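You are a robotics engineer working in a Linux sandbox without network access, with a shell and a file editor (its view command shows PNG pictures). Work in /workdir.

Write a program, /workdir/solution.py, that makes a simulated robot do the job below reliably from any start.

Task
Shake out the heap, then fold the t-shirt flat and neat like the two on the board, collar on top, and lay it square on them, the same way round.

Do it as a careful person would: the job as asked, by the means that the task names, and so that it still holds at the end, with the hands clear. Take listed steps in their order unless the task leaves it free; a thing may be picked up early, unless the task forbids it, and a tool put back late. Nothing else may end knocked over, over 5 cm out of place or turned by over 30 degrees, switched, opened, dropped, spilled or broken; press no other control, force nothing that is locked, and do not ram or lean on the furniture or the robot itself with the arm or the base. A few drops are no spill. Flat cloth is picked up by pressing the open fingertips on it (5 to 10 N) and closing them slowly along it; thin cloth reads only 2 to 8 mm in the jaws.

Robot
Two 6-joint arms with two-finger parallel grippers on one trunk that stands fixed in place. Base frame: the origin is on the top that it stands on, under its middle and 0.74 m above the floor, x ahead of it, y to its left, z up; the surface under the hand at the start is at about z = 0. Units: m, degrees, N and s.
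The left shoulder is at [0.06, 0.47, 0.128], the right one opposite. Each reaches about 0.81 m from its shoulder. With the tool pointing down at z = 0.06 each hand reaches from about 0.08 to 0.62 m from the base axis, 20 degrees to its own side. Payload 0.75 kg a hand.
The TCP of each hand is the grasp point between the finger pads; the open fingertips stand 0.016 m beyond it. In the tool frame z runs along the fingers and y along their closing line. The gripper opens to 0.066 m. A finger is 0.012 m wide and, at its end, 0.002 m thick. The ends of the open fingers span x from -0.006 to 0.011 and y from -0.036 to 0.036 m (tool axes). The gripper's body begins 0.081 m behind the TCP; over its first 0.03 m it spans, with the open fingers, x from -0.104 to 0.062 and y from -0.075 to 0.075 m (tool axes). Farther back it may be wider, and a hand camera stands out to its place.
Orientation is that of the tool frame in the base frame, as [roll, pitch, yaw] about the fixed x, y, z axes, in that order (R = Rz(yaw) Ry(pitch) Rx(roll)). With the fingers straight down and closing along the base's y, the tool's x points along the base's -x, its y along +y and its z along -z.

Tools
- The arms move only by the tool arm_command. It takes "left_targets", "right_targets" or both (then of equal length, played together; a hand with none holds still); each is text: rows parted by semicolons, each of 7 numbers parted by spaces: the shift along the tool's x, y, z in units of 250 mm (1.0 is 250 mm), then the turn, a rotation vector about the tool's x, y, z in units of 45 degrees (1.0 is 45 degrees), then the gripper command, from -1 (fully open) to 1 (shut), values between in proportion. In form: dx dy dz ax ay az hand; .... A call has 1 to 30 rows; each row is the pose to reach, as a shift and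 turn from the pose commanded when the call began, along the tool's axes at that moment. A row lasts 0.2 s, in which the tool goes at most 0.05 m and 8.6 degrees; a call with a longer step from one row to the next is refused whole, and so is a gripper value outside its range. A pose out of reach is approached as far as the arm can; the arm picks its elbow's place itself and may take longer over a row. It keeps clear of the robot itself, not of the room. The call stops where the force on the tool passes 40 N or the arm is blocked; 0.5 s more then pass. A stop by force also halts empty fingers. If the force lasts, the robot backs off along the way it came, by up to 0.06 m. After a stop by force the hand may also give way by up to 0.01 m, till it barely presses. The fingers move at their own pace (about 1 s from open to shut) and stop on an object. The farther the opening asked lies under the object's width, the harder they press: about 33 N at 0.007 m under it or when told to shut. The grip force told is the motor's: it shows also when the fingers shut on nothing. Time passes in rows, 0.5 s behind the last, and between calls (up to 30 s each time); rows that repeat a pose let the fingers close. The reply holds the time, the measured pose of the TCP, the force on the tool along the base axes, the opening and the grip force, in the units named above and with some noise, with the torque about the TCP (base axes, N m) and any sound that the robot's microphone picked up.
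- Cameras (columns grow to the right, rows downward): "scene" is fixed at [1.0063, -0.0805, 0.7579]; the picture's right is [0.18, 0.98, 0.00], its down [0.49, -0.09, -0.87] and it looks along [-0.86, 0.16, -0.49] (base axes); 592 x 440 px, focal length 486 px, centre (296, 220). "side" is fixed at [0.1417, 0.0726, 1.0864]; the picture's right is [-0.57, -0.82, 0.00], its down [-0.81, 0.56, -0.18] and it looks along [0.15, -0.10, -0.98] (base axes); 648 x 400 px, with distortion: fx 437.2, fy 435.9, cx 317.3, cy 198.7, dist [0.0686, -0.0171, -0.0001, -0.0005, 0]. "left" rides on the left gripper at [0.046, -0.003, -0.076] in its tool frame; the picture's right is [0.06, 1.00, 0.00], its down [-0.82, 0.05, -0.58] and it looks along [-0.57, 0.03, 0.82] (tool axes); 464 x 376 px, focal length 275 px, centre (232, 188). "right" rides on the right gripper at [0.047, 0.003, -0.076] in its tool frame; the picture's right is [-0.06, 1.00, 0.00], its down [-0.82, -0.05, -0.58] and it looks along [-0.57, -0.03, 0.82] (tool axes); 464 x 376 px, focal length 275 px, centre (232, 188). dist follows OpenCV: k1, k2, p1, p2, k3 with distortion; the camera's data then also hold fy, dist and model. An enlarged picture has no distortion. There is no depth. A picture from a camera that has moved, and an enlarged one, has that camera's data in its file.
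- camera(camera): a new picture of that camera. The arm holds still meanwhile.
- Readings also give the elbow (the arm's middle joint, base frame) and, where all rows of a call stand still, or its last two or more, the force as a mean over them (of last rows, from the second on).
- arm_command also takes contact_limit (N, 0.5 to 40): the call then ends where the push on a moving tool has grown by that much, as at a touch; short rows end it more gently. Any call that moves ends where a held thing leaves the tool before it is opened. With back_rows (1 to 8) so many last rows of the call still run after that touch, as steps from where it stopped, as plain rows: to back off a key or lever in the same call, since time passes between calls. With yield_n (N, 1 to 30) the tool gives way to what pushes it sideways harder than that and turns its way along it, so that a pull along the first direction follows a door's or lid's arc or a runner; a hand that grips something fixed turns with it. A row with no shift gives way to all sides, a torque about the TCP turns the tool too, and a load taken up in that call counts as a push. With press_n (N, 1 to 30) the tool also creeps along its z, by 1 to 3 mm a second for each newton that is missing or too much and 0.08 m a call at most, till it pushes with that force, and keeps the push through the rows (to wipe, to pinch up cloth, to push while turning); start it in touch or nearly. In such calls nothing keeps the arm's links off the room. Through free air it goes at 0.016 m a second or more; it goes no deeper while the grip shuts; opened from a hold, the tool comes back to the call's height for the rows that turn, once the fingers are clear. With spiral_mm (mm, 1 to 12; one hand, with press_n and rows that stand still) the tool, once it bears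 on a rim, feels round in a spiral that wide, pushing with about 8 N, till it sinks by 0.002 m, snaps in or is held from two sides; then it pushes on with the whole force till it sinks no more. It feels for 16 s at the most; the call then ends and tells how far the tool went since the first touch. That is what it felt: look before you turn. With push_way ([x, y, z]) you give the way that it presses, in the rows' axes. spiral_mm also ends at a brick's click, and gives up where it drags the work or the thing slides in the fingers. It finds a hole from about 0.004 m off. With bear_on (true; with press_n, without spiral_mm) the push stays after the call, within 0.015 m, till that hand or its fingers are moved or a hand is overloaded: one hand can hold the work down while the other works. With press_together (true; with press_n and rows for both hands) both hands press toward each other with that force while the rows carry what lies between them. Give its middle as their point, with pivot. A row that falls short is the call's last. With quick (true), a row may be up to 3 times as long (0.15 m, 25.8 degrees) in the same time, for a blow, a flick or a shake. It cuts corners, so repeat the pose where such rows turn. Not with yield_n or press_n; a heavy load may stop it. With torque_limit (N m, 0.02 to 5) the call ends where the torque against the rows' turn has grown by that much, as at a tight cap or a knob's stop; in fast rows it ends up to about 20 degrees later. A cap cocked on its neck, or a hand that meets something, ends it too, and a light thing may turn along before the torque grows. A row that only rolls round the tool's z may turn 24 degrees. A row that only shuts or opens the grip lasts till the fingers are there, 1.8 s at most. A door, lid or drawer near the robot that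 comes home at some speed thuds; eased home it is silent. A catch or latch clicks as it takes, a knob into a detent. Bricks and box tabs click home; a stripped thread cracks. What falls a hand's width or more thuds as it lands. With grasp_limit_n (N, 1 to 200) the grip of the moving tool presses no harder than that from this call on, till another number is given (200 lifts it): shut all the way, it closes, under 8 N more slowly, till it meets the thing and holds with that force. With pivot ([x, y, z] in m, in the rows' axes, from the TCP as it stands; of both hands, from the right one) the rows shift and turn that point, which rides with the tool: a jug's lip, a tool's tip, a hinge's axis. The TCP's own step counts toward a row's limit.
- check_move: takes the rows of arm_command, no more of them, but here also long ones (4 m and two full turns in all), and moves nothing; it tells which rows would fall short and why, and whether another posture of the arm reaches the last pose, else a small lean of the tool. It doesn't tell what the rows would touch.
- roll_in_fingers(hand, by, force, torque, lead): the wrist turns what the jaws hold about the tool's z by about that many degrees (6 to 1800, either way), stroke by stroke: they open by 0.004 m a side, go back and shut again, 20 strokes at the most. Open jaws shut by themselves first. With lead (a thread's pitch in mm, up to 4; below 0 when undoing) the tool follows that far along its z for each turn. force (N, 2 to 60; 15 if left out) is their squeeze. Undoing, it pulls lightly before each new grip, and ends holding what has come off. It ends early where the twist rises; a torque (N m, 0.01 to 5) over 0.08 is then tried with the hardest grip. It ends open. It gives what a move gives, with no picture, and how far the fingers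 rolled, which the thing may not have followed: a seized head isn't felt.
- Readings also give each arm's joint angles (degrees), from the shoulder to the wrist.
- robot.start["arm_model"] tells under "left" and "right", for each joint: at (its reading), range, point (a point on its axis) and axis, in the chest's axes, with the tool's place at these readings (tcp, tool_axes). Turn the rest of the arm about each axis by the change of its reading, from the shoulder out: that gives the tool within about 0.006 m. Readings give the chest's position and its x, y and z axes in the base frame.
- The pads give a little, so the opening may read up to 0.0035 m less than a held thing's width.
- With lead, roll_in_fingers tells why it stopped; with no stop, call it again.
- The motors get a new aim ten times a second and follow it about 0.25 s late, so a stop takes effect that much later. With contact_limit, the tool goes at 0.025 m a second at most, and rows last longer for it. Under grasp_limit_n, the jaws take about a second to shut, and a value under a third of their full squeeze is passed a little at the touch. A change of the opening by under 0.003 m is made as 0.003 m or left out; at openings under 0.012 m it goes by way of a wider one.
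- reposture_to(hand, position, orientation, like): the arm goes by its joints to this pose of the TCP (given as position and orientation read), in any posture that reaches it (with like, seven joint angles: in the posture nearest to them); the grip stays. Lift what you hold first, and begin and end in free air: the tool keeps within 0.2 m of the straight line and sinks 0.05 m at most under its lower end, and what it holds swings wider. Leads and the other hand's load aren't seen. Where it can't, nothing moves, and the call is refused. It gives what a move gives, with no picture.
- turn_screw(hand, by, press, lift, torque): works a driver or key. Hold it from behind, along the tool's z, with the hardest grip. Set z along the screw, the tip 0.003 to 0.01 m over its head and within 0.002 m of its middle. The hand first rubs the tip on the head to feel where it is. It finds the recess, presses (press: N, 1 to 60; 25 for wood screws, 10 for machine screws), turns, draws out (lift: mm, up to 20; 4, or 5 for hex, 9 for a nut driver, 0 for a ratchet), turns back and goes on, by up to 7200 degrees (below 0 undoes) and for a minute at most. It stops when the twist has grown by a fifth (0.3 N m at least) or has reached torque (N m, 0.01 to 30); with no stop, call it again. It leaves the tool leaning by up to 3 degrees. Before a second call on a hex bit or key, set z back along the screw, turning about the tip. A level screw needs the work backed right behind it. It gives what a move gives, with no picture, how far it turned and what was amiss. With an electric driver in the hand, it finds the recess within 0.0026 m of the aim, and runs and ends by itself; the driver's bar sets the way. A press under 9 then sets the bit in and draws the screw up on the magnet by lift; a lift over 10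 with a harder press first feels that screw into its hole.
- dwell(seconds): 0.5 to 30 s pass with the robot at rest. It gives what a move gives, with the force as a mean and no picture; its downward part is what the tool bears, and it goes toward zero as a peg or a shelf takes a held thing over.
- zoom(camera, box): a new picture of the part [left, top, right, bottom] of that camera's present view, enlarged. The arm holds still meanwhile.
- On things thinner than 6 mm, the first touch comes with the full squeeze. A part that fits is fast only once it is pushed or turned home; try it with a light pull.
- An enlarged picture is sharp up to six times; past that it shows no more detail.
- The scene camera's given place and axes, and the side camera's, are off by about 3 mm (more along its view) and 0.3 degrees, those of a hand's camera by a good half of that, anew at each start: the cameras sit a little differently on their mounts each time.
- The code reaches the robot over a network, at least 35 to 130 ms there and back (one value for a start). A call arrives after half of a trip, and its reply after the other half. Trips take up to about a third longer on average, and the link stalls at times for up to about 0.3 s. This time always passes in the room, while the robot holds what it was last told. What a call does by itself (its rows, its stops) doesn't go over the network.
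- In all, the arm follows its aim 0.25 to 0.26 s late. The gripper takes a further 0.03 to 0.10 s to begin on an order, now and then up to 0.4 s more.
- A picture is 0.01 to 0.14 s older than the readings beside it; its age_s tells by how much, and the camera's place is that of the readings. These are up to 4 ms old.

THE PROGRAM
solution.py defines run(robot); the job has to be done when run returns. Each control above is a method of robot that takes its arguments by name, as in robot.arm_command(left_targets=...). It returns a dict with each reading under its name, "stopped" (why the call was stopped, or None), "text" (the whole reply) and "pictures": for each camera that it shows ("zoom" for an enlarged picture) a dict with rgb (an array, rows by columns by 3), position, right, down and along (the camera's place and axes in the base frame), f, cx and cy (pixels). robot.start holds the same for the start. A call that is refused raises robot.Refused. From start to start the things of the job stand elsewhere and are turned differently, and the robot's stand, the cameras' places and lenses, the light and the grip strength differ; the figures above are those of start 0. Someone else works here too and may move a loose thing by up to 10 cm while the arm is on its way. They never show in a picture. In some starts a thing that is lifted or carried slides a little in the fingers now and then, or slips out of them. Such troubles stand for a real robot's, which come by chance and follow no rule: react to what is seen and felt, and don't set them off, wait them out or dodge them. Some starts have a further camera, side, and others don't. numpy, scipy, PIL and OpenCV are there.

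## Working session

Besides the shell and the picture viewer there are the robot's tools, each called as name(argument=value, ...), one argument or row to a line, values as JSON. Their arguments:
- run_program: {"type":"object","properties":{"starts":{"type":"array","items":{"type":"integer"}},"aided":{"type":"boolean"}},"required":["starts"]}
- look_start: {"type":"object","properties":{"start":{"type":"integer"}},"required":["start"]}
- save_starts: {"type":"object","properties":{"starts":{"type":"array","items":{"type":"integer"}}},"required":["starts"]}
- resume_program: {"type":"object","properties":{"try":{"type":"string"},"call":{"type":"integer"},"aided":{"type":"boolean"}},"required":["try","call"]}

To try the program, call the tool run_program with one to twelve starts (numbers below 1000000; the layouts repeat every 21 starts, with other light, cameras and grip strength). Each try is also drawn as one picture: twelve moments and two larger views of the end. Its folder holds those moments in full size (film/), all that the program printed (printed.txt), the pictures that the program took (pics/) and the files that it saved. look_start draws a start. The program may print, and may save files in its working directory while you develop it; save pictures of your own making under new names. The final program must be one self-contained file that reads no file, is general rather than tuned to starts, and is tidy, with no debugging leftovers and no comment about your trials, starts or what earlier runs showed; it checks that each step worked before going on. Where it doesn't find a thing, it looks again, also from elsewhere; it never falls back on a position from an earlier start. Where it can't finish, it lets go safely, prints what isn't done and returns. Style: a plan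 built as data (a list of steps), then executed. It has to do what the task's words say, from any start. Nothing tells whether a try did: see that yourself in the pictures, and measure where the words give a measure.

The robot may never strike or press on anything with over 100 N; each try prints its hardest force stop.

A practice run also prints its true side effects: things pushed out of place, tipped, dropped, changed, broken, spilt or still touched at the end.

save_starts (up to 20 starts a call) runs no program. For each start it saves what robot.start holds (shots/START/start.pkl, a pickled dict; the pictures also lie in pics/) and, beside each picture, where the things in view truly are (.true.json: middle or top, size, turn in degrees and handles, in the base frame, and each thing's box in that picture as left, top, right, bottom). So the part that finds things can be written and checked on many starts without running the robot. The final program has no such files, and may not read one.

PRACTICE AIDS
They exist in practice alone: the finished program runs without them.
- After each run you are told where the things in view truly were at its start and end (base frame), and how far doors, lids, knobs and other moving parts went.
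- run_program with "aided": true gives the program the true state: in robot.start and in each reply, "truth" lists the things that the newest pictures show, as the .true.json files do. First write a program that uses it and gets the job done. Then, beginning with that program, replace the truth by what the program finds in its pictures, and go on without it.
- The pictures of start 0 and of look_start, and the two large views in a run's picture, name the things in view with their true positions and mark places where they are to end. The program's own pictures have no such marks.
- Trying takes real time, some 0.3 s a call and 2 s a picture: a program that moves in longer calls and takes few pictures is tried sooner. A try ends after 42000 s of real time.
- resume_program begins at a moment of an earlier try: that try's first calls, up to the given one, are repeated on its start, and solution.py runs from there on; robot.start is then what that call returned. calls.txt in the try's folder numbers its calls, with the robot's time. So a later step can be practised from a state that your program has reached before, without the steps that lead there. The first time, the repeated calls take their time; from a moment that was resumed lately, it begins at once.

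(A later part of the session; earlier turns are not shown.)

```bash
cd /workdir; cat sim/fake.py
```

```text
import numpy as np, cv2, pickle, json, glob, os, time
from scipy.spatial.transform import Rotation as Rot
from cloth import Cloth, raster, v4
SH = {'left': np.array([0.06, 0.47, 0.128]), 'right': np.array([0.06, -0.47, 0.128])}
I3 = np.eye(3)
def rz(a): a = np.radians(a); return np.array([[np.cos(a), -np.sin(a), 0], [np.sin(a), np.cos(a), 0], [0, 0, 1]])
def ik(h, p, R):
    w = p - 0.2 * R[:, 2] - SH[h]; r = np.hypot(w[0], w[1]); d = np.hypot(r, w[2]); az = np.degrees(np.arctan2(w[1], w[0]))
    if d > 0.604: return 'the arm is stretched'
    if d < 0.08 or r < 0.03: return "the arm can't take that pose from this posture"
    b = np.arctan2(r, w[2]); a1 = b - np.arccos((0.3058 ** 2 + d * d - 0.09) / (2 * 0.3058 * d)); a2 = b + np.arccos((0.09 + d * d - 0.3058 ** 2) / (0.6 * d))
    q2 = np.degrees(a1) - 11.22; q4 = np.degrees(a2) - q2
    F = rz(az) @ Rot.from_euler('y', a2).as_matrix(); M = F.T @ R
    q5 = np.degrees(np.arctan2(M[1, 2], M[0, 2])); q6 = np.degrees(np.arccos(np.clip(M[2, 2], -1, 1)))
    if abs(q5) > 90 and q6 < 60: q5 = (q5 + 360) % 360 - 180; q6 = -q6
    if abs(q6) < 1: q5 = 0
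    N = (rz(q5) @ Rot.from_euler('y', q6, degrees=True).as_matrix()).T @ M; q7 = np.degrees(np.arctan2(N[1, 0], N[0, 0]))
    q = np.array([az, q2, q4, q5, q6, q7])
    for i, (lo, hi) in enumerate(((-175, 175), (-104, 70), (2, 178), (-175, 175), (-105, 126), (-175, 175))):
        if not lo <= q[i] <= hi: return f'joint {i + 1} at its end'
    return q, SH[h] + rz(az) @ np.array([np.sin(a1), 0, np.cos(a1)]) * 0.3058, w + SH[h]
def segd(P, a, b):
    t = np.clip((P - a) @ (b - a) / ((b - a) @ (b - a)), 0, 1); return np.linalg.norm(P - a - t[:, None] * (b - a), axis=1)
def balls(h, p, R, k, op):
    L = [(0, s * op / 2, .01, .008) for s in (-1, 1)] + [(0, s * (op / 4 + .025), -.04, .02) for s in (-1, 1)] + [(0, s * .048, -.1, .028) for s in (-1, 1)] + [(-.075, 0, -.1, .03), (.04, 0, -.095, .023), (0, 0, -.15, .04), (0, 0, -.2, .035)]
    L = np.array(L); P = p + L[:, :3] @ R.T
    return np.vstack([P, np.linspace(k[2], k[1], 7)[1:], np.linspace(k[1], SH[h], 6)[1:4]]), np.r_[L[:, 3], [.03] * 9]
def selfhit(h, P, r):
    if (segd(P, np.array([0, 0, .08]), np.array([-.16, 0, .58])) - r < .03).any(): return True
    if (segd(P, np.array([0, 0, -.1]), np.array([0, 0, .04])) - r < .055).any(): return True
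    if (np.linalg.norm(P - [-.135, -.02, .67], axis=1) - r < .08).any(): return True
    for S in SH.values():
        Q = P[:10] - S * [1, 1, 0]; d = np.hypot(Q[:, 0], Q[:, 1])
        if ((d - r[:10] < .11) & (Q[:, 2] - r[:10] < .03)).any() or ((d - r[:10] < .06) & (Q[:, 2] - r[:10] < .11)).any(): return True
    return False
CUBE = np.array([[x, y, z] for x in (-1, 1) for y in (-1, 1) for z in (-1, 1)], float)
CT = np.array([[0, 1, 3], [0, 3, 2], [4, 6, 7], [4, 7, 5], [0, 4, 5], [0, 5, 1], [2, 3, 7], [2, 7, 6], [0, 2, 6], [0, 6, 4], [1, 5, 7], [1, 7, 3]])
def rod(a, b, r):
    a = np.array(a, float); b = np.array(b, float); z = b - a; L = np.linalg.norm(z); z = z / L; x = np.cross(z, [.01, 1, .02]); x /= np.linalg.norm(x)
    return (a + b) / 2, np.stack([x, np.cross(z, x), z], 1), (r, r, L / 2)
def grid(c, R, h, n):
    g = np.linspace(-1, 1, n + 1); P = np.array([[x * h[0], y * h[1], 0] for x in g for y in g]) @ R.T + c
    T = [t for i in range(n) for j in range(n) for k in [i * (n + 1) + j] for t in ([k, k + n + 1, k + 1], [k + 1, k + n + 1, k + n + 2])]
    return P, np.array(T)
PRINT = np.zeros((440, 540), np.uint8); cv2.putText(PRINT, 'JUNIOR', (195, 135), 0, 1.4, 255, 6); cv2.putText(PRINT, '7', (238, 215), 0, 3.2, 255, 13)
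cv2.ellipse(PRINT, (270, 0), (60, 52), 0, 0, 180, 60, 12)
class Fake:
    class Refused(Exception): pass
    def __init__(s, start, seed=0, state=None, side=True, slip=0.0, film=False, double=False, **kw):
        s.rng = r = np.random.RandomState(seed * 7919 + start); S = pickle.load(open(f'/workdir/shots/{start}/start.pkl', 'rb')); s.S = S
        s.par = dict(bend=r.uniform(.012, .03), mu=r.uniform(.45, .8), mug=r.uniform(.4, .7), th=.003); s.par.update(kw)
        s.c = Cloth(0.018, double, **s.par); th = {}
        for f in glob.glob(f'/workdir/shots/{start}/pics/*.true.json'):
            for t in json.load(open(f))['things']: th[t['name']] = t
        t = th['shirt tub']; s.tub = np.array(t['centre']), rz(t['yaw']); s.pyaw = r.uniform(-72, -32); s.pile = np.array([r.uniform(-.33, -.21), r.uniform(.145, .235), 0]); Rp = s.Rp = rz(s.pyaw)
        s.table = (np.array([.06, .06, 0]) * .7 + np.array([-1, 1, 0]) * .0, rz(45), (.378, .76))
        s.solid = [(s.table[0] - [0, 0, .02], s.table[1], (.378, .76, .02), 0, (150, 152, 152)), (np.array([0, 0, -.84]), I3, (3, 3, .1), 0, None),
                   (rz(45) @ [.75, -.3, -.5], rz(45), (.29, .35, .25), 0, (205, 195, 172)),
                   (s.pile + [0, 0, .005], Rp, (.12, .145, .005), 0, (70, 68, 70)), (s.pile + [0, 0, .03], Rp, (.0975, .112, .01), .01, 'pile'),
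                   (np.array([0, 0, .04]), I3, (0, 0, .04), .04, (110, 110, 112)), (*rod([0, 0, .08], [-.16, 0, .58], .002), .016, (60, 62, 80)), (np.array([-.135, -.02, .67]), I3, (.04, .05, .04), 0, (40, 42, 50))]
        for h in SH: s.solid += [(SH[h] * [1, 1, 0] + [0, 0, .01], I3, (.085, .085, .01), 0, (45, 45, 45)), (SH[h] * [1, 1, 0] + [0, 0, .06], I3, (0, 0, .04), .05, (45, 45, 45)), (SH[h] * [1, 1, 0] + [-.14, 0, .04], I3, (.06, .045, .04), 0, (45, 45, 45))]
        for ax, hh in ((0, (.003, .1175, .045)), (1, (.155, .003, .045))):
            for sg in (-1, 1): s.solid.append((s.tub[0] + s.tub[1][:, ax] * sg * (.155, .1175)[ax], s.tub[1], hh, .004, (195, 195, 188)))
        s.solid.append((s.tub[0] - [0, 0, .043], s.tub[1], (.155, .1175, .002), 0, (178, 178, 172)))
        s.fixed = [b[:4] for b in s.solid[:-5]] + [(s.tub[0] - [0, 0, .05], s.tub[1], (.135, .0975, .075), .02)]
        s.fixed[0] = (s.table[0] - [0, 0, .03], s.table[1], (.36, .74, .001), .029); s.fixed[4] = (s.pile + [0, 0, .01], Rp, (.0875, .102, .02), .02); s.c.boxes(s.fixed)
        s.cast = r.uniform(.85, 1.15, 3) * r.uniform(.85, 1.2); s.cams = {k: v for k, v in S['pictures'].items() if k == 'scene' or (k == 'side' and side)}
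        s.camerr = {k: (r.normal(0, .002, 3), Rot.from_rotvec(r.normal(0, np.radians(.2 if k in s.cams else 1.8), 3)).as_matrix()) for k in ('scene', 'side', 'left', 'right')}
        s.t = 0; s.awake = 0; s.calls = 0; s.notes = []; s.A = {}; s.slip = slip; s.film = [] if film else None; s.delay = r.uniform(.04, .13); s.hand_cam = {}
        for h in SH:
            p = np.array(S[h + '_position']); R = Rot.from_euler('xyz', S[h + '_orientation'], degrees=True).as_matrix(); c = S['pictures'][h]
            s.hand_cam[h] = R.T @ (c['position'] - p), R.T @ np.stack([c['right'], c['down'], c['along']], 1)
            s.A[h] = a = dict(cp=p.copy(), cR=R.copy(), p=p.copy(), R=R.copy(), op=.066, want=.066, q=[], off=r.normal(0, .0025, 3), sag=r.normal(0, .002, 3) - [0, 0, .006], att={}, held=False, F=np.zeros(3), layers=0, k=ik(h, p, R)); a['p'] = p + a['sag']
        if state is None:
            X = np.load(r.choice(sorted(glob.glob('/workdir/sim/heaps%s/*.npy' % ('' if double else '1'))))); c = th['junior t-shirt']['centre']; X = X @ rz(r.uniform(0, 360)).T; X[:, :2] += np.array(c[:2]) - [0, .01] - (X.max(0) + X.min(0))[:2] / 2; s.c.X[:, :3] = X
        elif callable(state): state(s.c)
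        else: s.c.X[:, :3] = state
        for i in range(40): s.c.step()
        s.c.still = 99; s.cpu = time.process_time()
        s.start = s.reply(None, list(s.cams) + list(SH)); s.start['arm_model'] = S['arm_model']; s.cpu = time.process_time()
    def warn(s, m):
        if not s.notes or s.notes[-1][1] != m: s.notes.append((round(s.t, 1), m))
    def floor(s, P):
        q = (P - s.pile) @ s.Rp
        if abs(q[0]) < .105 and abs(q[1]) < .12: return .05
        if abs(q[0]) < .12 and abs(q[1]) < .145: return .01
        q = (P - s.table[0]) @ s.table[1]
        return 0.0 if abs(q[0]) < .378 else -.2
    def tips(s, a, p=None): return [(a['p'] + a['off'] if p is None else p) + a['R'] @ [.002, sg * (a['op'] / 2 + .001), .016] for sg in (-1, 1)]
    def span(s):
        a, b = s.A['left'], s.A['right']
        if not (a['held'] and b['held']): return 0
        i, j = list(a['att']), list(b['att']); c = s.c
        g = np.linalg.norm(c.uv[i][:, None] - c.uv[j][None], axis=2) + (c.lay[i][:, None] * c.lay[j][None] < 0) * .03
        return (np.linalg.norm(c.X[i, :3][:, None] - c.X[j, :3][None], axis=2) - g * 1.02).max()
    def tick(s):
        c = s.c; ai = []; at = []; near = False; over = max(0, s.span()); bx = []
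        for h, a in s.A.items():
            a['q'].append((a['cp'].copy(), a['cR'])); p, R = a['q'][0]; a['q'] = a['q'][-7:]; p = p + a['sag']; a['F'] = np.zeros(3)
            if over > 0:
                o = s.A['left' if h == 'right' else 'right']; d = o['p'] - a['p']; d /= np.linalg.norm(d); a['F'] += d * over * 1500; p = p + d * over * 1.5
                if over * 1500 > 35: s.warn('overstretch')
            old = a['p']; a['p'] = old + (p - old) * .17; a['R'] = a['R'] @ Rot.from_rotvec(Rot.from_matrix(a['R'].T @ R).as_rotvec() * .17).as_matrix() if np.abs(a['R'] - R).max() > 1e-4 else R
            pen = max(s.floor(t) + .003 - t[2] for t in s.tips(a))
            if pen > 0: a['p'][2] += pen; a['F'][2] += pen / .17 * 900
            a['touch'] = pen > -.001; d = np.clip(a['want'] - a['op'], -.0014, .0014); a['op'] += d; P = a['p'] + a['off']; Q = (c.X[:, :3] - P) @ a['R']; att = a['att']; gap = max(a['op'], .006) / 2
            if d > 0 and a['held']: a['held'] = False; att.clear()
            if a['held'] and s.slip and P[2] > .1 and s.rng.rand() < s.slip * .02: a['held'] = False; att.clear(); s.warn('SLIP ' + h)
            if not a['held']:
                if (d >= 0 and a['p'][2] - old[2] > 1e-4 and not a['touch']) or d > 0: att.clear()
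                for sg, t in zip((-1, 1), s.tips(a)):
                    D = c.X[:, :3] - t; m = np.zeros(c.n, bool)
                    if d <= 0 and (a['p'][2] - old[2] < -1e-4 or d < 0): m = (np.hypot(D[:, 0], D[:, 1]) < .0115) & (D[:, 2] > -.006) & (D[:, 2] < .006)
                    if d < 0: m |= (abs(Q[:, 0]) < .012) & (Q[:, 2] > -.025) & (Q[:, 2] < .019) & (abs(Q[:, 1] - sg * gap) < .003)
                    for i in np.where(m)[0]:
                        if i not in att: att[i] = (sg, Q[i] - [0, sg * gap, 0])
                if d < 0 and a['op'] < .001:
                    for i in np.where((abs(Q[:, 0]) < .012) & (Q[:, 2] > -.025) & (Q[:, 2] < .019) & (abs(Q[:, 1]) < .007))[0]: att.setdefault(i, (0, Q[i]))
                    a['held'] = bool(att); a['layers'] = len(att)
            if att:
                ii = list(att); L = np.array([v[1] + [0, v[0] * gap, 0] for v in att.values()]); sg = np.array([v[0] for v in att.values()])
                L[:, 1] = np.where(sg != 0, sg * np.maximum(L[:, 1] * sg, .004 + np.maximum(0, L[:, 1] * sg - gap + .012) * .45), L[:, 1])
                W = P + L @ a['R'].T; f = s.floor(P) + .0015; W[:, 2] = np.where(W[:, 2] < f + .004, f + .004 * np.exp(np.minimum(0, W[:, 2] - f - .004) / .006), W[:, 2]); ai += ii; at.append(W)
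            if (abs(Q - [-.02, 0, -.14]) < [.1, .09, .08]).all(1).any(): near = True
            bx.append((P + a['R'] @ [-.02, 0, -.115], a['R'], (.06, .055, .015), .018))
        if near: c.boxes(s.fixed + bx); c.still = 0
        elif len(c.O) > len(s.fixed): c.boxes(s.fixed)
        if ai or c.still <= 12: s.awake += .02
        if ai: ai, u = np.unique(ai, return_index=True); c.step(ai, np.vstack(at)[u])
        else: c.step()
        s.t += .02
    def idle(s, T):
        for i in range(int(round(T / .02))): s.tick()
    def enter(s):
        s.calls += 1; s.idle(min(30, time.process_time() - s.cpu) * 0 + s.delay)
    def clear(s, poses):
        B = {}
        for h, (p, R) in poses.items():
            k = ik(h, p, R)
            if isinstance(k, str): return h, k
            B[h] = balls(h, p, R, k, s.A[h]['op'])
            if selfhit(h, *B[h]): return h, "the arm would meet the robot's body"
        (P, r), (Q, u) = B['left'], B['right']
        if (np.linalg.norm(P[:, None] - Q[None], axis=2) - r[:, None] - u[None] < .005).any(): return 'left', 'the arm would meet the other arm'
    def room(s):
        for h, a in s.A.items():
            k = ik(h, a['p'], a['R'])
            if isinstance(k, str): continue
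            a['k'] = k; P, r = balls(h, a['p'] + a['off'], a['R'], k, a['op']); q = (P - s.tub[0]) @ s.tub[1]
            d = np.abs(np.maximum(abs(q[:, 0]) - .155, abs(q[:, 1]) - .1175))
            if ((d < r) & (P[:, 2] - r < .09)).any(): s.warn('HIT tub ' + h)
            if any(x[2] - y < s.floor(x) - .002 for x, y in zip(P[2:], r[2:])): s.warn('HIT body on surface ' + h)
    def parse(s, kw):
        out = {}
        for h, a in s.A.items():
            if kw.get(h + '_targets'):
                v = np.array([[float(x) for x in r.split()] for r in kw[h + '_targets'].split(';')])
                if len(v) > 30 or abs(v[:, 6]).max() > 1: raise s.Refused('rows')
                out[h] = [(a['cp'] + a['cR'] @ r[:3] * .25, a['cR'] @ Rot.from_rotvec(r[3:6] * np.pi / 4).as_matrix(), r[6]) for r in v]
        if len({len(v) for v in out.values()}) != 1: raise s.Refused('lengths')
        return out
    def check_move(s, **kw):
        s.enter(); rows = s.parse(kw); n = len(next(iter(rows.values())))
        for i in range(n):
            bad = s.clear({h: rows[h][i][:2] if h in rows else (a['cp'], a['cR']) for h, a in s.A.items()})
            if bad: return {'stopped': None, 'text': f'{bad[0]} hand would fall short: row {i + 1} (row {i + 1}: {bad[1]};)'}
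        return {'stopped': None, 'text': 'every row is in reach'}
    def arm_command(s, quick=False, press_n=None, push_way=None, contact_limit=None, grasp_limit_n=None, **kw):
        s.enter(); rows = s.parse(kw); n = len(next(iter(rows.values()))); k = 3 if quick else 1; stop = None
        if quick and press_n: raise s.Refused('quick with press')
        for h, v in rows.items():
            for a, b in zip([(s.A[h]['cp'], s.A[h]['cR'])] + v, v):
                if np.linalg.norm(a[0] - b[0]) > .0501 * k or np.degrees(Rot.from_matrix(a[1].T @ b[1]).magnitude()) > 8.61 * k: raise s.Refused('step too long')
        creep = {h: np.zeros(3) for h in rows}; way = {h: s.A[h]['cR'] @ (push_way if push_way is not None else [0, 0, 1]) for h in rows}; F0 = {h: s.A[h]['F'].copy() for h in rows}; held = {h: s.A[h]['held'] for h in rows}
        for i in range(n):
            bad = s.clear({h: rows[h][i][:2] if h in rows else (a['cp'], a['cR']) for h, a in s.A.items()})
            if bad: s.warn(f'SHORT {bad} row {i}/{n} {rows[bad[0]][i][0].round(2) if bad[0] in rows else 0} {rows[bad[0]][i][1][:,2].round(2) if bad[0] in rows else 0}'); break
            p0 = {h: (s.A[h]['cp'] - creep[h], s.A[h]['cR']) for h in rows}; L = max(np.linalg.norm(rows[h][i][0] - p0[h][0]) for h in rows); m = 10
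            if contact_limit: m = max(10, int(L / .025 / .02))
            for h in rows:
                a = s.A[h]; k1 = ik(h, *rows[h][i][:2]); k0 = ik(h, *p0[h]); a['want'] = .033 * (1 - rows[h][i][2]); held[h] &= a['want'] < .001
                if not isinstance(k0, str):
                    dq = np.abs(k1[0] - k0[0]).max()
                    if dq > 45: s.warn(f'JOINT JUMP {h} {np.round(k0[0])} {np.round(k1[0])}')
                if L < 1e-5 and all(np.abs(rows[g][i][1] - p0[g][1]).max() < 1e-4 for g in rows): m = max(m, int(abs(a['want'] - a['op']) / .0014) + 4 * (abs(a['want'] - a['op']) > .002))
            rv = {h: Rot.from_matrix(p0[h][1].T @ rows[h][i][1]).as_rotvec() for h in rows}
            for j in range(1, m + 1):
                for h in rows:
                    a = s.A[h]
                    if press_n: creep[h] += way[h] * .02 * (np.clip((press_n + a['F'] @ way[h]) * .002, -.02, .02) if a['touch'] else .016) * (np.linalg.norm(creep[h]) < .08)
                    a['cp'] = p0[h][0] + (rows[h][i][0] - p0[h][0]) * j / m + creep[h]; a['cR'] = p0[h][1] @ Rot.from_rotvec(rv[h] * j / m).as_matrix() if rv[h].any() else p0[h][1]
                s.tick()
                for h in rows:
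                    a = s.A[h]
                    if np.linalg.norm(a['F']) > 40: stop = 'force'; s.warn('FORCE STOP ' + h)
                    if contact_limit and np.linalg.norm(a['F'] - F0[h]) > contact_limit: stop = 'contact'
                    if held[h] and not a['held']: stop = 'the held thing left the tool'
                if stop: break
            s.room()
            if s.film is not None and s.c.still < 12 and int(s.t / .8) > int((s.t - m * .02) / .8): s.shot()
            if stop: break
        if stop or press_n:
            for h in rows: s.A[h]['cp'] = s.A[h]['p'] - (s.A[h]['sag'] if not s.A[h]['touch'] else 0)
        s.idle(.5); return s.reply(stop)
    def dwell(s, seconds): s.enter(); s.idle(seconds); return s.reply(None)
    def camera(s, camera):
        if camera not in s.cams and camera not in SH: raise s.Refused('no such camera')
        s.enter(); s.idle(.06); return s.reply(None, [camera])
    def zoom(s, camera, box):
        s.enter(); s.idle(.06); r = s.reply(None); r['pictures'] = {'zoom': s.picture(camera, box)}; s.cpu = time.process_time(); return r
    def reply(s, stop, cams=()):
        r = dict(stopped=stop, text='', time_s=round(s.t, 2), pictures={k: s.picture(k) for k in cams})
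        for h, a in s.A.items():
            r[h + '_position'] = np.round(a['p'], 4).tolist(); r[h + '_orientation'] = np.round(Rot.from_matrix(a['R']).as_euler('xyz', degrees=True), 1).tolist(); r[h + '_contact_force'] = np.round(a['F'] + s.rng.normal(0, 2, 3), 1).tolist()
            r[h + '_opening'] = round(max(a['op'], (.001 + .0004 * a['layers']) * a['held']), 4); r[h + '_grip_force'] = 10. * (a['op'] < .001); r[h + '_elbow'] = a['k'][1].tolist(); r[h + '_joint angles'] = np.round(a['k'][0]).tolist()
        s.cpu = time.process_time(); return r
    def shot(s):
        p = np.array([.95, -.05, .8]); al = np.array([.1, .08, .2]) - p; al /= np.linalg.norm(al); ri = np.cross(al, [0, 0, 1]); ri /= np.linalg.norm(ri)
        a = s.render(p, np.stack([ri, np.cross(al, ri), al], 1), 260, 120, 110, 240, 220); cv2.putText(a, '%.1f' % s.t, (2, 12), 0, .4, (255, 255, 0), 1); s.film.append((s.t, a))
    def picture(s, k, box=None):
        if k in SH:
            a = s.A[k]; p = a['p'] + a['R'] @ s.hand_cam[k][0]; M = a['R'] @ s.hand_cam[k][1]; c = s.S['pictures'][k]; off = a['off']
        else: c = s.cams[k]; p = np.array(c['position']); M = np.stack([c['right'], c['down'], c['along']], 1); off = 0
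        H, W = c['rgb'].shape[:2]; f, cx, cy = c['f'], c['cx'], c['cy']
        if box is not None:
            if box[0] < 0 or box[1] < 0 or box[2] > W or box[3] > H: raise s.Refused('box')
            z = min(W / (box[2] - box[0]), H / (box[3] - box[1])); f *= z; cx = W / 2 + (cx - (box[0] + box[2]) / 2) * z; cy = H / 2 + (cy - (box[1] + box[3]) / 2) * z
        e = s.camerr[k]; im = s.render(p + e[0] + off, e[1] @ M, f, cx, cy, W, H)
        im = np.clip(cv2.GaussianBlur(im, (0, 0), .6) * s.cast + s.rng.normal(0, 2, im.shape), 0, 255).astype('u1')
        return dict(rgb=im, position=p, right=M[:, 0], down=M[:, 1], along=M[:, 2], f=f, cx=cx, cy=cy, age_s=.05)
    def render(s, p, M, f, cx, cy, W, H, arms=True):
        c = s.c; V = [c.X[:, :3]]; T = [c.T]; C = [np.tile([135., 52, 66], (len(c.T), 1))]; n = c.n
        def add(P, t, col):
            nonlocal n
            V.append(P); T.append(t + n); C.append(np.tile(np.array(col, float), (len(t), 1))); n += len(P)
        box = lambda b, col: add(b[0] + (CUBE * b[2]) @ b[1].T, CT, col)
        add(*grid(s.table[0], s.table[1], s.table[2], 14), s.solid[0][4])
        for b in s.solid[2:]:
            if b[4] == 'pile':
                add(*grid(s.pile + [0, 0, .0102], s.Rp, (.114, .139), 1), (70, 68, 70)); box((b[0], b[1], np.array(b[2]) + [.005, .004, .0095]), (135, 52, 66)); k0 = sum(map(len, T)); add(*grid(s.pile + [0, 0, .05], s.Rp, (.1025, .116), 6), (135, 52, 66)); k1 = sum(map(len, T))
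            else: box((b[0], b[1], np.array(b[2]) + b[3] * .9), (165, 140, 95) if b[4] == (70, 68, 70) else b[4])
        for h, a in s.A.items() if arms else ():
            P = a['p'] + a['off']; R = a['R']
            for b in (rod(SH[h], a['k'][1], .022), rod(a['k'][1], a['k'][2], .025), rod(a['k'][2], P - R[:, 2] * .11, .03), (P + R @ [0, 0, -.1], R, (.025, .07, .018)), (P + R @ [-.07, 0, -.1], R, (.03, .022, .018)), (P + R @ [.05, 0, -.1], R, (.012, .02, .018))): box(b, (42, 42, 42))
            for sg in (-1, 1): box(rod(P + R @ [0, sg * (a['op'] / 2 + .004), .014], P + R @ [0, sg * (a['op'] / 2 + .025), -.08], .007), (50, 50, 48))
        V = np.vstack(V); T = np.ascontiguousarray(np.vstack(T), 'i4'); C = np.vstack(C); Q = (V - p) @ M; z = np.where(Q[:, 2] > .01, 1 / np.maximum(Q[:, 2], .01), -1)
        Z = np.zeros(W * H, 'f4'); ID = -np.ones(W * H, 'i4'); BA = np.zeros((W * H, 4), 'f4'); raster(v4(np.stack([Q[:, 0] * z * f + cx, Q[:, 1] * z * f + cy, z], 1)), T, len(T), Z, ID, BA, W, H)
        N = np.cross(V[T[:, 1]] - V[T[:, 0]], V[T[:, 2]] - V[T[:, 0]]); N /= np.linalg.norm(N, axis=1)[:, None] + 1e-12; face = ((p - V[T[:, 0]]) * N).sum(1) > 0
        sh = .62 + .38 * abs(N @ [.3, .2, .93]); im = np.vstack([C * sh[:, None], [38, 38, 40]]).astype('f4')[ID]
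        i = np.where((ID >= 0) & (ID < len(c.T)))[0]; t = ID[i]; uv = (c.uv[c.T[t]] * BA[i, :3, None]).sum(1); i2 = np.where((ID >= k0) & (ID < k1))[0]; t2 = ID[i2]
        uv2 = ((V[T[t2]] * BA[i2, :3, None]).sum(1) - s.pile) @ s.Rp[:, :2] + [0, .324]
        for i, t, uv, ok in ((i, t, uv, (c.tside[t] == 0) & face[t]), (i2, t2, uv2, True)):
            v = PRINT[np.clip((.44 - uv[:, 1]) * 1000, 0, 439).astype(int), np.clip(uv[:, 0] * 1000 + 270, 0, 539).astype(int)] * ok
            im[i] = np.where(v[:, None] > 128, 215 * sh[t][:, None], im[i] * np.where(v > 30, .85, 1)[:, None])
        D = np.where(Z > 0, 1 / np.maximum(Z, 1e-3), 5).reshape(H, W).astype('f4'); ao = np.clip((D - cv2.GaussianBlur(D, (0, 0), max(1, .006 * f))) * 45, 0, .25)
        return (im.reshape(H, W, 3) * (1 - ao[..., None])).astype('u1')
    def top(s, c=(.1, .08), w=.9, n=300, arms=False):
        return s.render(np.array([c[0], c[1], 4.]), np.array([[0, -1, 0], [-1, 0, 0], [0, 0, -1.]]), 4 * n / w, n / 2, n / 2, n, n, arms)
    def score(s):
        c = s.c; q = (c.X[:, :3] - s.pile) @ s.Rp; lo, hi = q.min(0), q.max(0); body = np.percentile(q[:, :2], [4, 96], axis=0); nk = q[c.key[4]]
        col = np.where((c.uv[:, 1] > .36) & (abs(c.uv[:, 0]) < .08))[0]; hem = np.where((c.uv[:, 1] < .08) & (abs(c.uv[:, 0]) < .08))[0]; ch = (abs(c.uv[:, 0]) < .06) & (abs(c.uv[:, 1] - .32) < .05)
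        edges = np.array([lo[0] + .1075, hi[0] - .1075, lo[1] + .122, hi[1] - .122]); up = q[col, 2].mean() > q[hem, 2].mean() and np.cross(q[c.T[:, 1]] - q[c.T[:, 0]], q[c.T[:, 2]] - q[c.T[:, 0]])[ch[c.T[:, 0]] & (c.tside == 0), 2].mean() > 0
        m = np.zeros((300, 300), 'u1')
        for t in (q[c.T][..., :2] * 500 + 150).astype('i4'): cv2.fillConvexPoly(m, t, 1)
        fill = m.sum() / 250000 / np.prod((hi - lo)[:2] + .002); size = (hi - lo)[:2]
        ok = abs(edges).max() < .025 and abs(size - [.215, .244]).max() < .025 and up and abs(nk[0] - (lo[0] + hi[0]) / 2) < .025 and nk[1] > .06 and fill > .84 and hi[2] < .1
        return dict(ok=bool(ok), edges=np.round(edges * 1000).astype(int).tolist(), size=np.round(size, 3).tolist(), neck=np.round(nk[:2], 3).tolist(), up=bool(up), fill=round(fill, 2), top=round(float(hi[2]), 3))
```

View /workdir/start0/pics/000_scene.png

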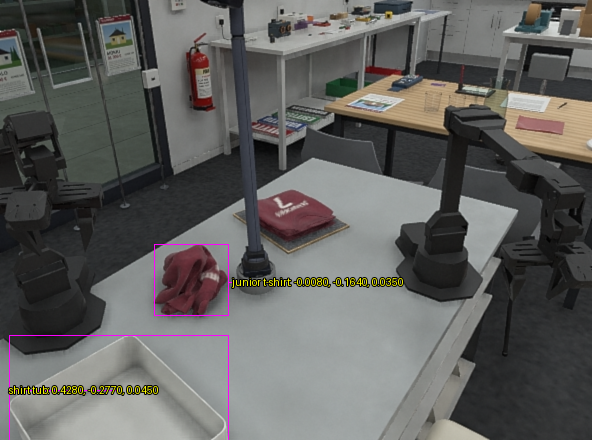

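View /workdir/start0/pics/000_side.png

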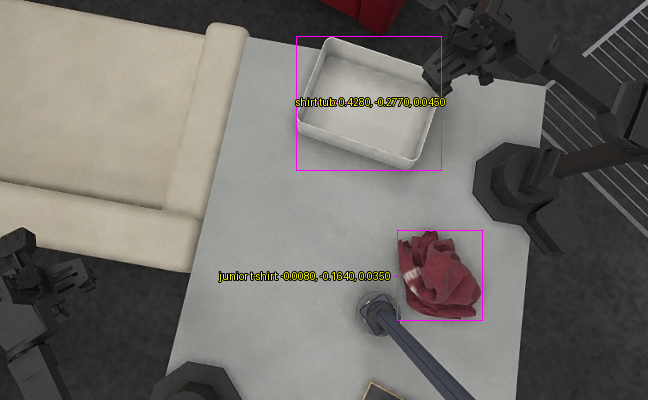

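```bash
cd /workdir; cat dev/lib0.py dev/e3.py; cat tmp/util.py tmp/show.py; ls runs/006_start20 runs/006_start20/*/ | head -80
```

```text
import time, json, pickle
import numpy as np, cv2
from scipy.spatial.transform import Rotation as Rot, Slerp

SH = {'left': np.array([0.06, 0.47, 0.128]), 'right': np.array([0.06, -0.47, 0.128])}
def unit(v):
    v = np.asarray(v, float); return v / np.linalg.norm(v)
def rpy(o): return Rot.from_euler('xyz', o, degrees=True).as_matrix()
def frame(z, x):
    z = unit(z); x = np.asarray(x, float); x = unit(x - z * (x @ z))
    return np.stack([x, np.cross(z, x), z], 1)
def down(az, tilt=0.0, roll=0.0):
    """fingers down, leaning outward by tilt toward azimuth az; camera side toward -az, then rolled"""
    a = np.radians(az); t = np.radians(tilt)
    h = np.array([np.cos(a), np.sin(a), 0])
    z = h * np.sin(t) + np.array([0, 0, -np.cos(t)])
    x = -h * np.cos(t) + np.array([0, 0, -np.sin(t)])
    return frame(z, x) @ Rot.from_euler('z', roll, degrees=True).as_matrix()
def azim(hand, p):
    d = np.asarray(p)[:2] - SH[hand][:2]; return np.degrees(np.arctan2(d[1], d[0]))
def project(p, P):
    P = np.asarray(P, float) - np.asarray(p['position'])
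    z = P @ np.asarray(p['along']); x = P @ np.asarray(p['right']) / z; y = P @ np.asarray(p['down']) / z
    if p.get('dist') is not None:
        k1, k2, p1, p2, k3 = p['dist']; r = x * x + y * y; s = 1 + k1 * r + k2 * r * r + k3 * r ** 3
        x, y = x * s + 2 * p1 * x * y + p2 * (r + 2 * x * x), y * s + p1 * (r + 2 * y * y) + 2 * p2 * x * y
    return np.stack([p['f'] * x + p['cx'], p.get('fy', p['f']) * y + p['cy']], -1)

LOG = open('log.txt', 'w')
def say(*a): print(*a, file=LOG, flush=True)
def planar_ok(h, p, tilt, margin=0.012):
    r = np.linalg.norm(np.asarray(p)[:2] - SH[h][:2]) - 0.2 * np.sin(np.radians(tilt)); z = p[2] - 0.128 + 0.2 * np.cos(np.radians(tilt))
    d = np.hypot(r, z)
    if d > 0.6058 - margin or d < 0.12: return False
    a1 = np.degrees(np.arctan2(r, z) - np.arccos((0.3058 ** 2 + d * d - 0.09) / (2 * 0.3058 * d)))
    a2 = np.degrees(np.arctan2(r, z) + np.arccos((0.09 + d * d - 0.3058 ** 2) / (2 * 0.3 * d)))
    return -100 < a1 - 11.22 < 67 and 5 < 180 - tilt - a2 < 122
def min_tilt(h, p, pref=0):
    for t in sorted(range(0, 140, 2), key=lambda t: abs(t - pref)):
        if planar_ok(h, p, t): return t
    say('UNREACHABLE', h, p); return pref

class Bot:
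    def __init__(s, robot):
        s.r = robot; s.last = robot.start; s.t0 = time.time(); s.n = 0
        s.cams = dict(robot.start.get('pictures', {}))
        s.p = {}; s.R = {}; s.g = {}
        for h in SH:
            s.sync(h); s.g[h] = -1.0 if s.last[h + '_opening'] > 0.03 else 1.0
    def pos(s, h): return np.array(s.last[h + '_position'])
    def rot(s, h): return rpy(s.last[h + '_orientation'])
    def sync(s, h): s.p[h] = s.pos(h); s.R[h] = s.rot(h)
    def log(s, tag, hs=SH):
        L = s.last; o = f"[{s.n} t={L['time_s']:.1f} w={time.time()-s.t0:.0f}] {tag} stop={L['stopped']}"
        for h in hs:
            o += f"\n    {h[0]} cmd={np.round(s.p[h],3).tolist()} p={L[h+'_position']} dR={np.round(np.degrees(Rot.from_matrix(s.rot(h)@s.R[h].T).as_rotvec()),1).tolist()} F={L[h+'_contact_force']} op={L[h+'_opening']} gf={L[h+'_grip_force']} q={L[h+'_joint angles']}"
        say(o)
    def truth(s):
        for t in s.last.get('truth', []) or []:
            if 'shirt' in t['name'] and 'tub' not in t['name']: say('   TRUTH', t)
    def call(s, name, **k):
        s.n += 1
        r = getattr(s.r, name)(**k)
        if 'left_position' in r: s.last = r
        return r
    def rows(s, paths, tag='', **k):
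        """paths: hand -> list of (p,R,g)"""
        n = max(len(v) for v in paths.values())
        paths = {h: list(v) + [v[-1]] * (n - len(v)) for h, v in paths.items()}
        for i in range(0, n, 30):
            a = {}
            for h, v in paths.items():
                t = []
                for p, R, g in v[i:i + 30]:
                    d = s.R[h].T @ (p - s.p[h]) / 0.25
                    w = Rot.from_matrix(s.R[h].T @ R).as_rotvec() / (np.pi / 4)
                    t.append(' '.join(f'{x:.5f}' for x in [*d, *w, g]))
                a[h + '_targets'] = '; '.join(t)
            r = s.call('arm_command', **a, **k)
            for h, v in paths.items():
                s.p[h], s.R[h], s.g[h] = v[i:i + 30][-1]
            s.log(tag, paths)
            if r['stopped']:
                say(r['text'][:600])
                for h in paths: s.sync(h)
                return r
        return r
    def line(s, h, ways, step=0.04, turn=7.5, n=None):
        out = []; p0, R0, g0 = s.p[h], s.R[h], s.g[h]
        for w in ways:
            p1 = p0 if w[0] is None else np.asarray(w[0], float); R1 = R0 if len(w) < 2 or w[1] is None else w[1]
            g = g0 if len(w) < 3 else w[2]
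            rv = Rot.from_matrix(R0.T @ R1).as_rotvec()
            m = n or max(1, int(np.ceil(max(np.linalg.norm(p1 - p0) / step, np.degrees(np.linalg.norm(rv)) / turn))))
            for j in range(1, m + 1):
                out.append((p0 + (p1 - p0) * j / m, R0 @ Rot.from_rotvec(rv * j / m).as_matrix(), g))
            p0, R0, g0 = p1, R1, g
        return out
    def go(s, h, p=None, R=None, g=None, step=0.04, turn=7.5, **k):
        return s.rows({h: s.line(h, [(p, R, s.g[h] if g is None else g)], step, turn)}, 'go', **k)
    def both(s, L, Rr, step=0.04, turn=7.5, **k):
        n = max(len(s.line('left', [L], step, turn)), len(s.line('right', [Rr], step, turn)))
        return s.rows({'left': s.line('left', [L], n=n), 'right': s.line('right', [Rr], n=n)}, 'both', **k)
    def grip(s, h, g, n=1, **k):
        return s.rows({h: [(s.p[h], s.R[h], g)] * n}, 'grip', **k)
    def repost(s, h, p, R, **k):
        r = s.call('reposture_to', hand=h, position=[float(x) for x in p], orientation=[float(x) for x in Rot.from_matrix(R).as_euler('xyz', degrees=True)], **k)
        s.p[h] = np.array(p, float); s.R[h] = R; s.log('repost', [h]); return r
    def cam(s, c):
        r = s.call('camera', camera=c); s.cams[c] = r['pictures'][c]; say(f'[{s.n} w={time.time()-s.t0:.0f}] cam', c); s.truth(); return s.cams[c]
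    def zoom(s, c, P, rad):
        p = s.cams[c]; uv = project(p, P); k = rad * p['f'] / ((np.asarray(P) - p['position']) @ p['along'])
        H, W = p['rgb'].shape[:2]
        box = [max(0, uv[0] - k), max(0, uv[1] - k), min(W, uv[0] + k), min(H, uv[1] + k)]
        if box[2] - box[0] < 10 or box[3] - box[1] < 10: return None
        r = s.call('zoom', camera=c, box=[int(x) for x in box]); say(f'[{s.n} w={time.time()-s.t0:.0f}] zoom', c, r['pictures']['zoom']['rgb'].shape); s.truth()
        return r['pictures']['zoom']

    def state(s, h):
        R = s.R[h]; p = s.p[h]; a = np.radians(azim(h, p)); hz = np.array([np.cos(a), np.sin(a), 0])
        t = np.degrees(np.arctan2(R[:, 2] @ hz, -R[2, 2])); D = down(np.degrees(a), t).T @ R
        return np.array([*p, t, np.degrees(np.arctan2(D[1, 0], D[0, 0]))])
    def play(s, ways, tag='', speed=1.0, **k):
        """ways: list of {hand: (p, tilt, roll, g)} (+ 'n': rows); poses lie in the arm's plane"""
        hs = [h for h in SH if any(h in w for w in ways)]
        cur = {h: s.state(h) for h in hs}; g = {h: s.g[h] for h in hs}; out = {h: [] for h in hs}
        pose = lambda h, v: (v[:3].copy(), down(azim(h, v[:3]), v[3], v[4]))
        last = {h: (s.p[h], s.R[h]) for h in hs}
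        for w in ways:
            to = {}
            for h in hs:
                to[h] = cur[h].copy()
                if h in w:
                    p, t, r, gg = (list(w[h]) + [None] * 4)[:4]
                    if p is not None: to[h][:3] = p
                    to[h][3] = min_tilt(h, to[h][:3], to[h][3] if t is None else t)
                    if r is not None: to[h][4] = r
                    if gg is not None: g[h] = gg
            n = w.get('n', 1); sp = w.get('speed', speed)
            while True:
                ok = True; seg = {}
                for h in hs:
                    seg[h] = [pose(h, cur[h] + (to[h] - cur[h]) * j / n) for j in range(1, n + 1)]
                    for a, c in zip([last[h]] + seg[h], seg[h]):
                        if np.linalg.norm(a[0] - c[0]) > 0.048 * sp or np.degrees(Rot.from_matrix(a[1].T @ c[1]).magnitude()) > 8.3 * max(1, sp if n < 40 else 3): ok = False
                if ok: break
                n += 1
            for h in hs:
                out[h] += [(p, R, g[h]) for p, R in seg[h]]; last[h] = seg[h][-1]; cur[h] = to[h]
        if max([speed] + [w.get('speed', 0) for w in ways]) > 1: k['quick'] = True
        return s.rows(out, tag, **k)
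    def T(s):
        for t in s.last.get('truth', []) or []:
            if t['name'] == 'junior t-shirt': s.tt = t
        return s.tt
    def look(s):
        s.cam('scene'); s.cam('side'); return s.T()
def run(robot):
    b = Bot(robot)
    key = round(float(robot.start['pictures']['scene']['position'][0]), 3), round(float(robot.start['pictures']['scene']['position'][1]), 3)
    V = VARIANTS[key]; say('variant', V)
    T = b.T(); c = np.array(T['centre']); other = {'left': 'right', 'right': 'left'}
    PARK = {'left': [0.3, 0.5, 0.3], 'right': [0.25, -0.45, 0.3]}
    def pinch(h, P, cdir=None, g0=-1):
        P = np.array([P[0], P[1], 0.024]); t = min_tilt(h, P + [0, 0, 0.1]); roll = 0
        if t == 0 and cdir is not None:
            roll = (azim(h, P) + 90 - np.degrees(np.arctan2(cdir[1], cdir[0])) + 90) % 180 - 90
        b.play([{h: (P + [0, 0, 0.13], t, roll, g0), 'speed': 2.5}, {h: (P + [0, 0, 0.02], t), 'speed': 1}, {h: (P, t), 'n': 1}], 'pinch-down')
        R = b.R[h]
        b.rows({h: [(P, R, g0)] * 4 + [(P, R, g) for g in np.linspace(g0, 1, 5)[1:]] + [(P, R, 1)] * 2}, 'pinch', press_n=7, push_way=[float(x) for x in R.T @ [0, 0, -1]])
        b.p[h] = b.pos(h) - [0, 0, 0.003]
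        b.cam(h)
    def hang(h, H, extra=None):
        p = b.p[h]
        w = [{h: (p + [0, 0, 0.15], None, None)}, {h: (p * 0.4 + np.array(H) * 0.6 + [0, 0, 0.05], 70, 0), 'speed': 1.7}, {h: (H, 105, 0), 'speed': 1.7}]
        if extra: w[0].update(extra[0]); w[1].update(extra[1])
        b.play(w, 'lift')
        H = np.array(H); w = []
        for i in range(3): w += [{h: (H - [0, 0, 0.14], 100), 'speed': 3.1}, {h: (H, 105), 'speed': 3.1}]
        b.play(w + [{h: (H,), 'n': 2}], 'shake')
        T = b.look(); K = np.array(T['own_corners'] + [T['neck']])
        say('HANG dist', np.round(np.linalg.norm(K - b.pos(h), axis=1), 3), 'z', K[:, 2])
        return K
    def rope(h, K, A, B, zend):
        L = b.pos(h)[2] - K[:, 2].min() + 0.02; A = np.array(A); B = np.array(B)
        b.play([{h: ([*A, min(L + 0.01, 0.66)], 90)}, {h: ([*B, zend], 45)}], 'rope')
        T = b.look(); return np.array(T['own_corners'] + [T['neck']])
    def airgrab(h, P):
        P = np.array(P); P[2] = max(P[2], 0.085); a = np.radians(azim(h, P)); d = np.array([np.cos(a), np.sin(a), 0])
        b.play([{h: (P - d * 0.12 + [0, 0, 0.02], 80, 0, -1), 'speed': 2.5}], 'air-pre')
        b.cam(h)
        b.play([{h: (P + d * 0.015 + [0, 0, 0.005], 80), 'n': 3}, {h: (None,), 'n': 1}, {h: (None, None, None, 1), 'n': 6}], 'air-grab')
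        b.cam(h); b.look()
    def letgo(h):
        a = np.radians(azim(h, b.p[h])); d = np.array([np.cos(a), np.sin(a), 0])
        return [{h: (None, None, None, -1), 'n': 4}, {h: (b.p[h] - d * 0.1 + [0, 0, 0.04 if b.p[h][2] < 0.5 else 0], None), 'speed': 2}]
    def spread_lay(D):
        y0 = 0.08; z = 0.52
        b.play([{'left': ([0.3, y0 + D * 0.4, z], 75, 0), 'right': ([0.3, y0 - D * 0.4, z], 75, 0), 'speed': 1.5}, {'left': ([0.3, y0 + D / 2, z], 75), 'right': ([0.3, y0 - D / 2, z], 75)}], 'spread')
        b.look(); w = []
        W = lambda x, z, t: {'left': ([x, y0 + D / 2, z], t), 'right': ([x, y0 - D / 2, z], t)}
        for i in range(2): w += [dict(W(0.3, z - 0.13, 75), speed=3), dict(W(0.3, z, 75), speed=3)]
        b.play(w + [dict(W(0.3, z, 75), n=2)], 'shake2'); b.look()
        b.play([W(0.45, 0.46, 75), W(0.36, 0.3, 60), W(0.1, 0.05, 40)], 'lay'); b.look()
        l, r = letgo('left'), letgo('right')
        b.play([{**l[0], **r[0]}, {'left': (b.p['left'] + [0, 0.02, 0.15],), 'right': (b.p['right'] + [0, -0.02, 0.15],), 'speed': 2}, {'left': (PARK['left'], 0), 'right': (PARK['right'], 0), 'speed': 3}], 'release')
        b.look(); b.zoom('side', [0.25, 0.08, 0], 0.3); b.zoom('scene', [0.25, 0.08, 0], 0.3)
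    # heap
    if V['heap'] == 'top':
        P = np.array([c[0], c[1] - 0.005, V['z']])
        b.play([{'right': (P * [1, 1, 0] + [0, 0, 0.24], 0, 0), 'speed': 2.5}, {'right': (P, 0)}, {'right': (None, None, None, 1), 'n': 7}], 'heap')
        b.cam('right')
    else:
        K = np.array(T['own_corners']); k = K[V['k']]; d = unit(c[:2] - k[:2])
        b.play([{'right': ([k[0], k[1], 0.26], 0, 0), 'speed': 2.5}], 'over')
        pinch('right', k[:2] + d * 0.015, [-d[1], d[0]])
    HR, HL = [0.24, 0.0, 0.70], [0.24, 0.02, 0.70]
    K = hang('right', HR)
    for h in ('left', 'right'):
        o = other[h]
        if V['mode'] == 'table':
            if h == 'left': K = rope(o, K, [0.27, 0.06], [0.15, -0.22], 0.2)
            else: K = rope(o, K, [0.2, -0.06], [0.25, 0.3], 0.25)
            i = np.argmax(np.linalg.norm(K - b.pos(o), axis=1)); d = unit((b.pos(o) - K[i])[:2]); say('tip', i)
            L = np.linalg.norm(K[i] - b.pos(o))
            pinch(h, K[i][:2] + d * 0.02, [-d[1], d[0]] if V['across'] else d)
        else:
            i = np.argmin(K[:, 2]); L = np.linalg.norm(K[i] - b.pos(o))
            if V['mode'] == 'pair' and h == 'right':
                j = np.argmin(np.linalg.norm(K[:4] - b.pos(o), axis=1)); i = j ^ 1; L = np.linalg.norm(K[i] - b.pos(o)) + 0.02
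            elif V['mode'] == 'pair':
                i = min(V['pair'], key=lambda i: K[i, 2])
            say('tip', i, L)
            airgrab(h, K[i] + [0, 0, 0.025])
        if h == 'left':
            b.play(letgo('right'), 'letgo')
            K = hang('left', HL, [{'right': (b.p['right'] + [0, -0.1, 0],)}, {'right': ([0.2, -0.3, 0.3], 60, 0)}])
    spread_lay(min(L - 0.03, 0.58))
    print('done', V, b.T()['lies_open'])
import pickle,numpy as np,cv2,json
def project(p,P):
    P=np.asarray(P,float)-np.asarray(p['position'])
    z=P@np.asarray(p['along']); x=P@np.asarray(p['right'])/z; y=P@np.asarray(p['down'])/z
    if p.get('dist') is not None:
        k1,k2,p1,p2,k3=p['dist']; r=x*x+y*y; s=1+k1*r+k2*r*r+k3*r**3
        bad=r>1.5
        x,y=x*s+2*p1*x*y+p2*(r+2*x*x), y*s+p1*(r+2*y*y)+2*p2*x*y
        z=np.where(bad,-1,z)
    u=p['f']*x+p['cx']; v=p.get('fy',p['f'])*y+p['cy']
    return np.where(z>0,u,-1e4),np.where(z>0,v,-1e4)
def ortho(p,x0=-0.7,x1=0.8,y0=-0.75,y1=0.85,res=0.003,z=0.0):
    xs=np.arange(x1,x0,-res); ys=np.arange(y1,y0,-res)
    X,Y=np.meshgrid(xs,ys,indexing='ij')
    u,v=project(p,np.stack([X,Y,np.full_like(X,z)],-1))
    return cv2.remap(p['rgb'],(u-.5).astype(np.float32),(v-.5).astype(np.float32),cv2.INTER_LINEAR)
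def load(s): return pickle.load(open(f'/workdir/shots/{s}/start.pkl','rb'))
def tile(ims,n):
    h=max(i.shape[0] for i in ims);w=max(i.shape[1] for i in ims)
    r=(len(ims)+n-1)//n
    o=np.zeros((r*h,n*w,3),np.uint8)
    for k,i in enumerate(ims): o[k//n*h:k//n*h+i.shape[0],k%n*w:k%n*w+i.shape[1]]=i
    return o
import sys,glob,os,re
from util import *
def sheet(run,pat,scale=.5,n=6,out='o.png',sel=None):
    ims=[]
    fs=[f for f in sorted(glob.glob(f'/workdir/runs/{run}/pics/*.png')) if re.search(pat,os.path.basename(f)) and not os.path.basename(f).startswith('000')]
    if sel: fs=[fs[i] for i in sel if i<len(fs)]
    for f in fs:
        a=cv2.resize(cv2.imread(f),None,fx=scale,fy=scale,interpolation=cv2.INTER_AREA); cv2.putText(a,run[-2:]+':'+os.path.basename(f)[:-4],(3,14),0,.45,(0,255,255),1); ims.append(a)
    return ims
if __name__=='__main__':
    pat,scale,n=sys.argv[1],float(sys.argv[2]),int(sys.argv[3]); ims=[]
    for r in sys.argv[4:]:
        ims+=sheet(r,pat,scale)
        while len(ims)%n: ims.append(np.zeros((1,1,3),np.uint8))
    cv2.imwrite('/workdir/tmp/o.png',tile(ims,n))
runs/006_start20:
calls.txt
film
film.png
log.txt
pics
printed.txt
solution.py

runs/006_start20/film/:
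00_0s.png
01_13s.png
02_21s.png
03_27s.png
04_27s.png
05_33s.png
06_43s.png
07_43s.png
08_45s.png
09_47s.png
10_56s.png
11_56s.png

runs/006_start20/pics/:
000_left.json
000_left.png
000_right.json
000_right.png
000_scene.json
000_scene.png
000_side.json
000_side.png
005_right.json
005_right.png
009_scene.json
009_scene.png
010_side.json
010_side.png
012_left.json
012_left.png
015_left.json
015_left.png
016_scene.json
016_scene.png
017_side.json
017_side.png
022_scene.json
022_scene.png
023_side.json
023_side.png
025_right.json
025_right.png
028_right.json
028_right.png
029_scene.json
029_scene.png
030_side.json
030_side.png
032_scene.json
032_scene.png
033_side.json
033_side.png
035_scene.json
035_scene.png
036_side.json
036_side.png
038_scene.json
038_scene.png
039_side.json
039_side.png
041_scene.json
041_scene.png
042_side.json
042_side.png
043_zoom.json
043_zoom.png
044_zoom.json
044_zoom.png
```

```bash
cd /workdir/tmp; python show.py 'side|zoom' 0.42 6 006_start20 006_start0 006_start9 && echo ok
```

```text
ok
```

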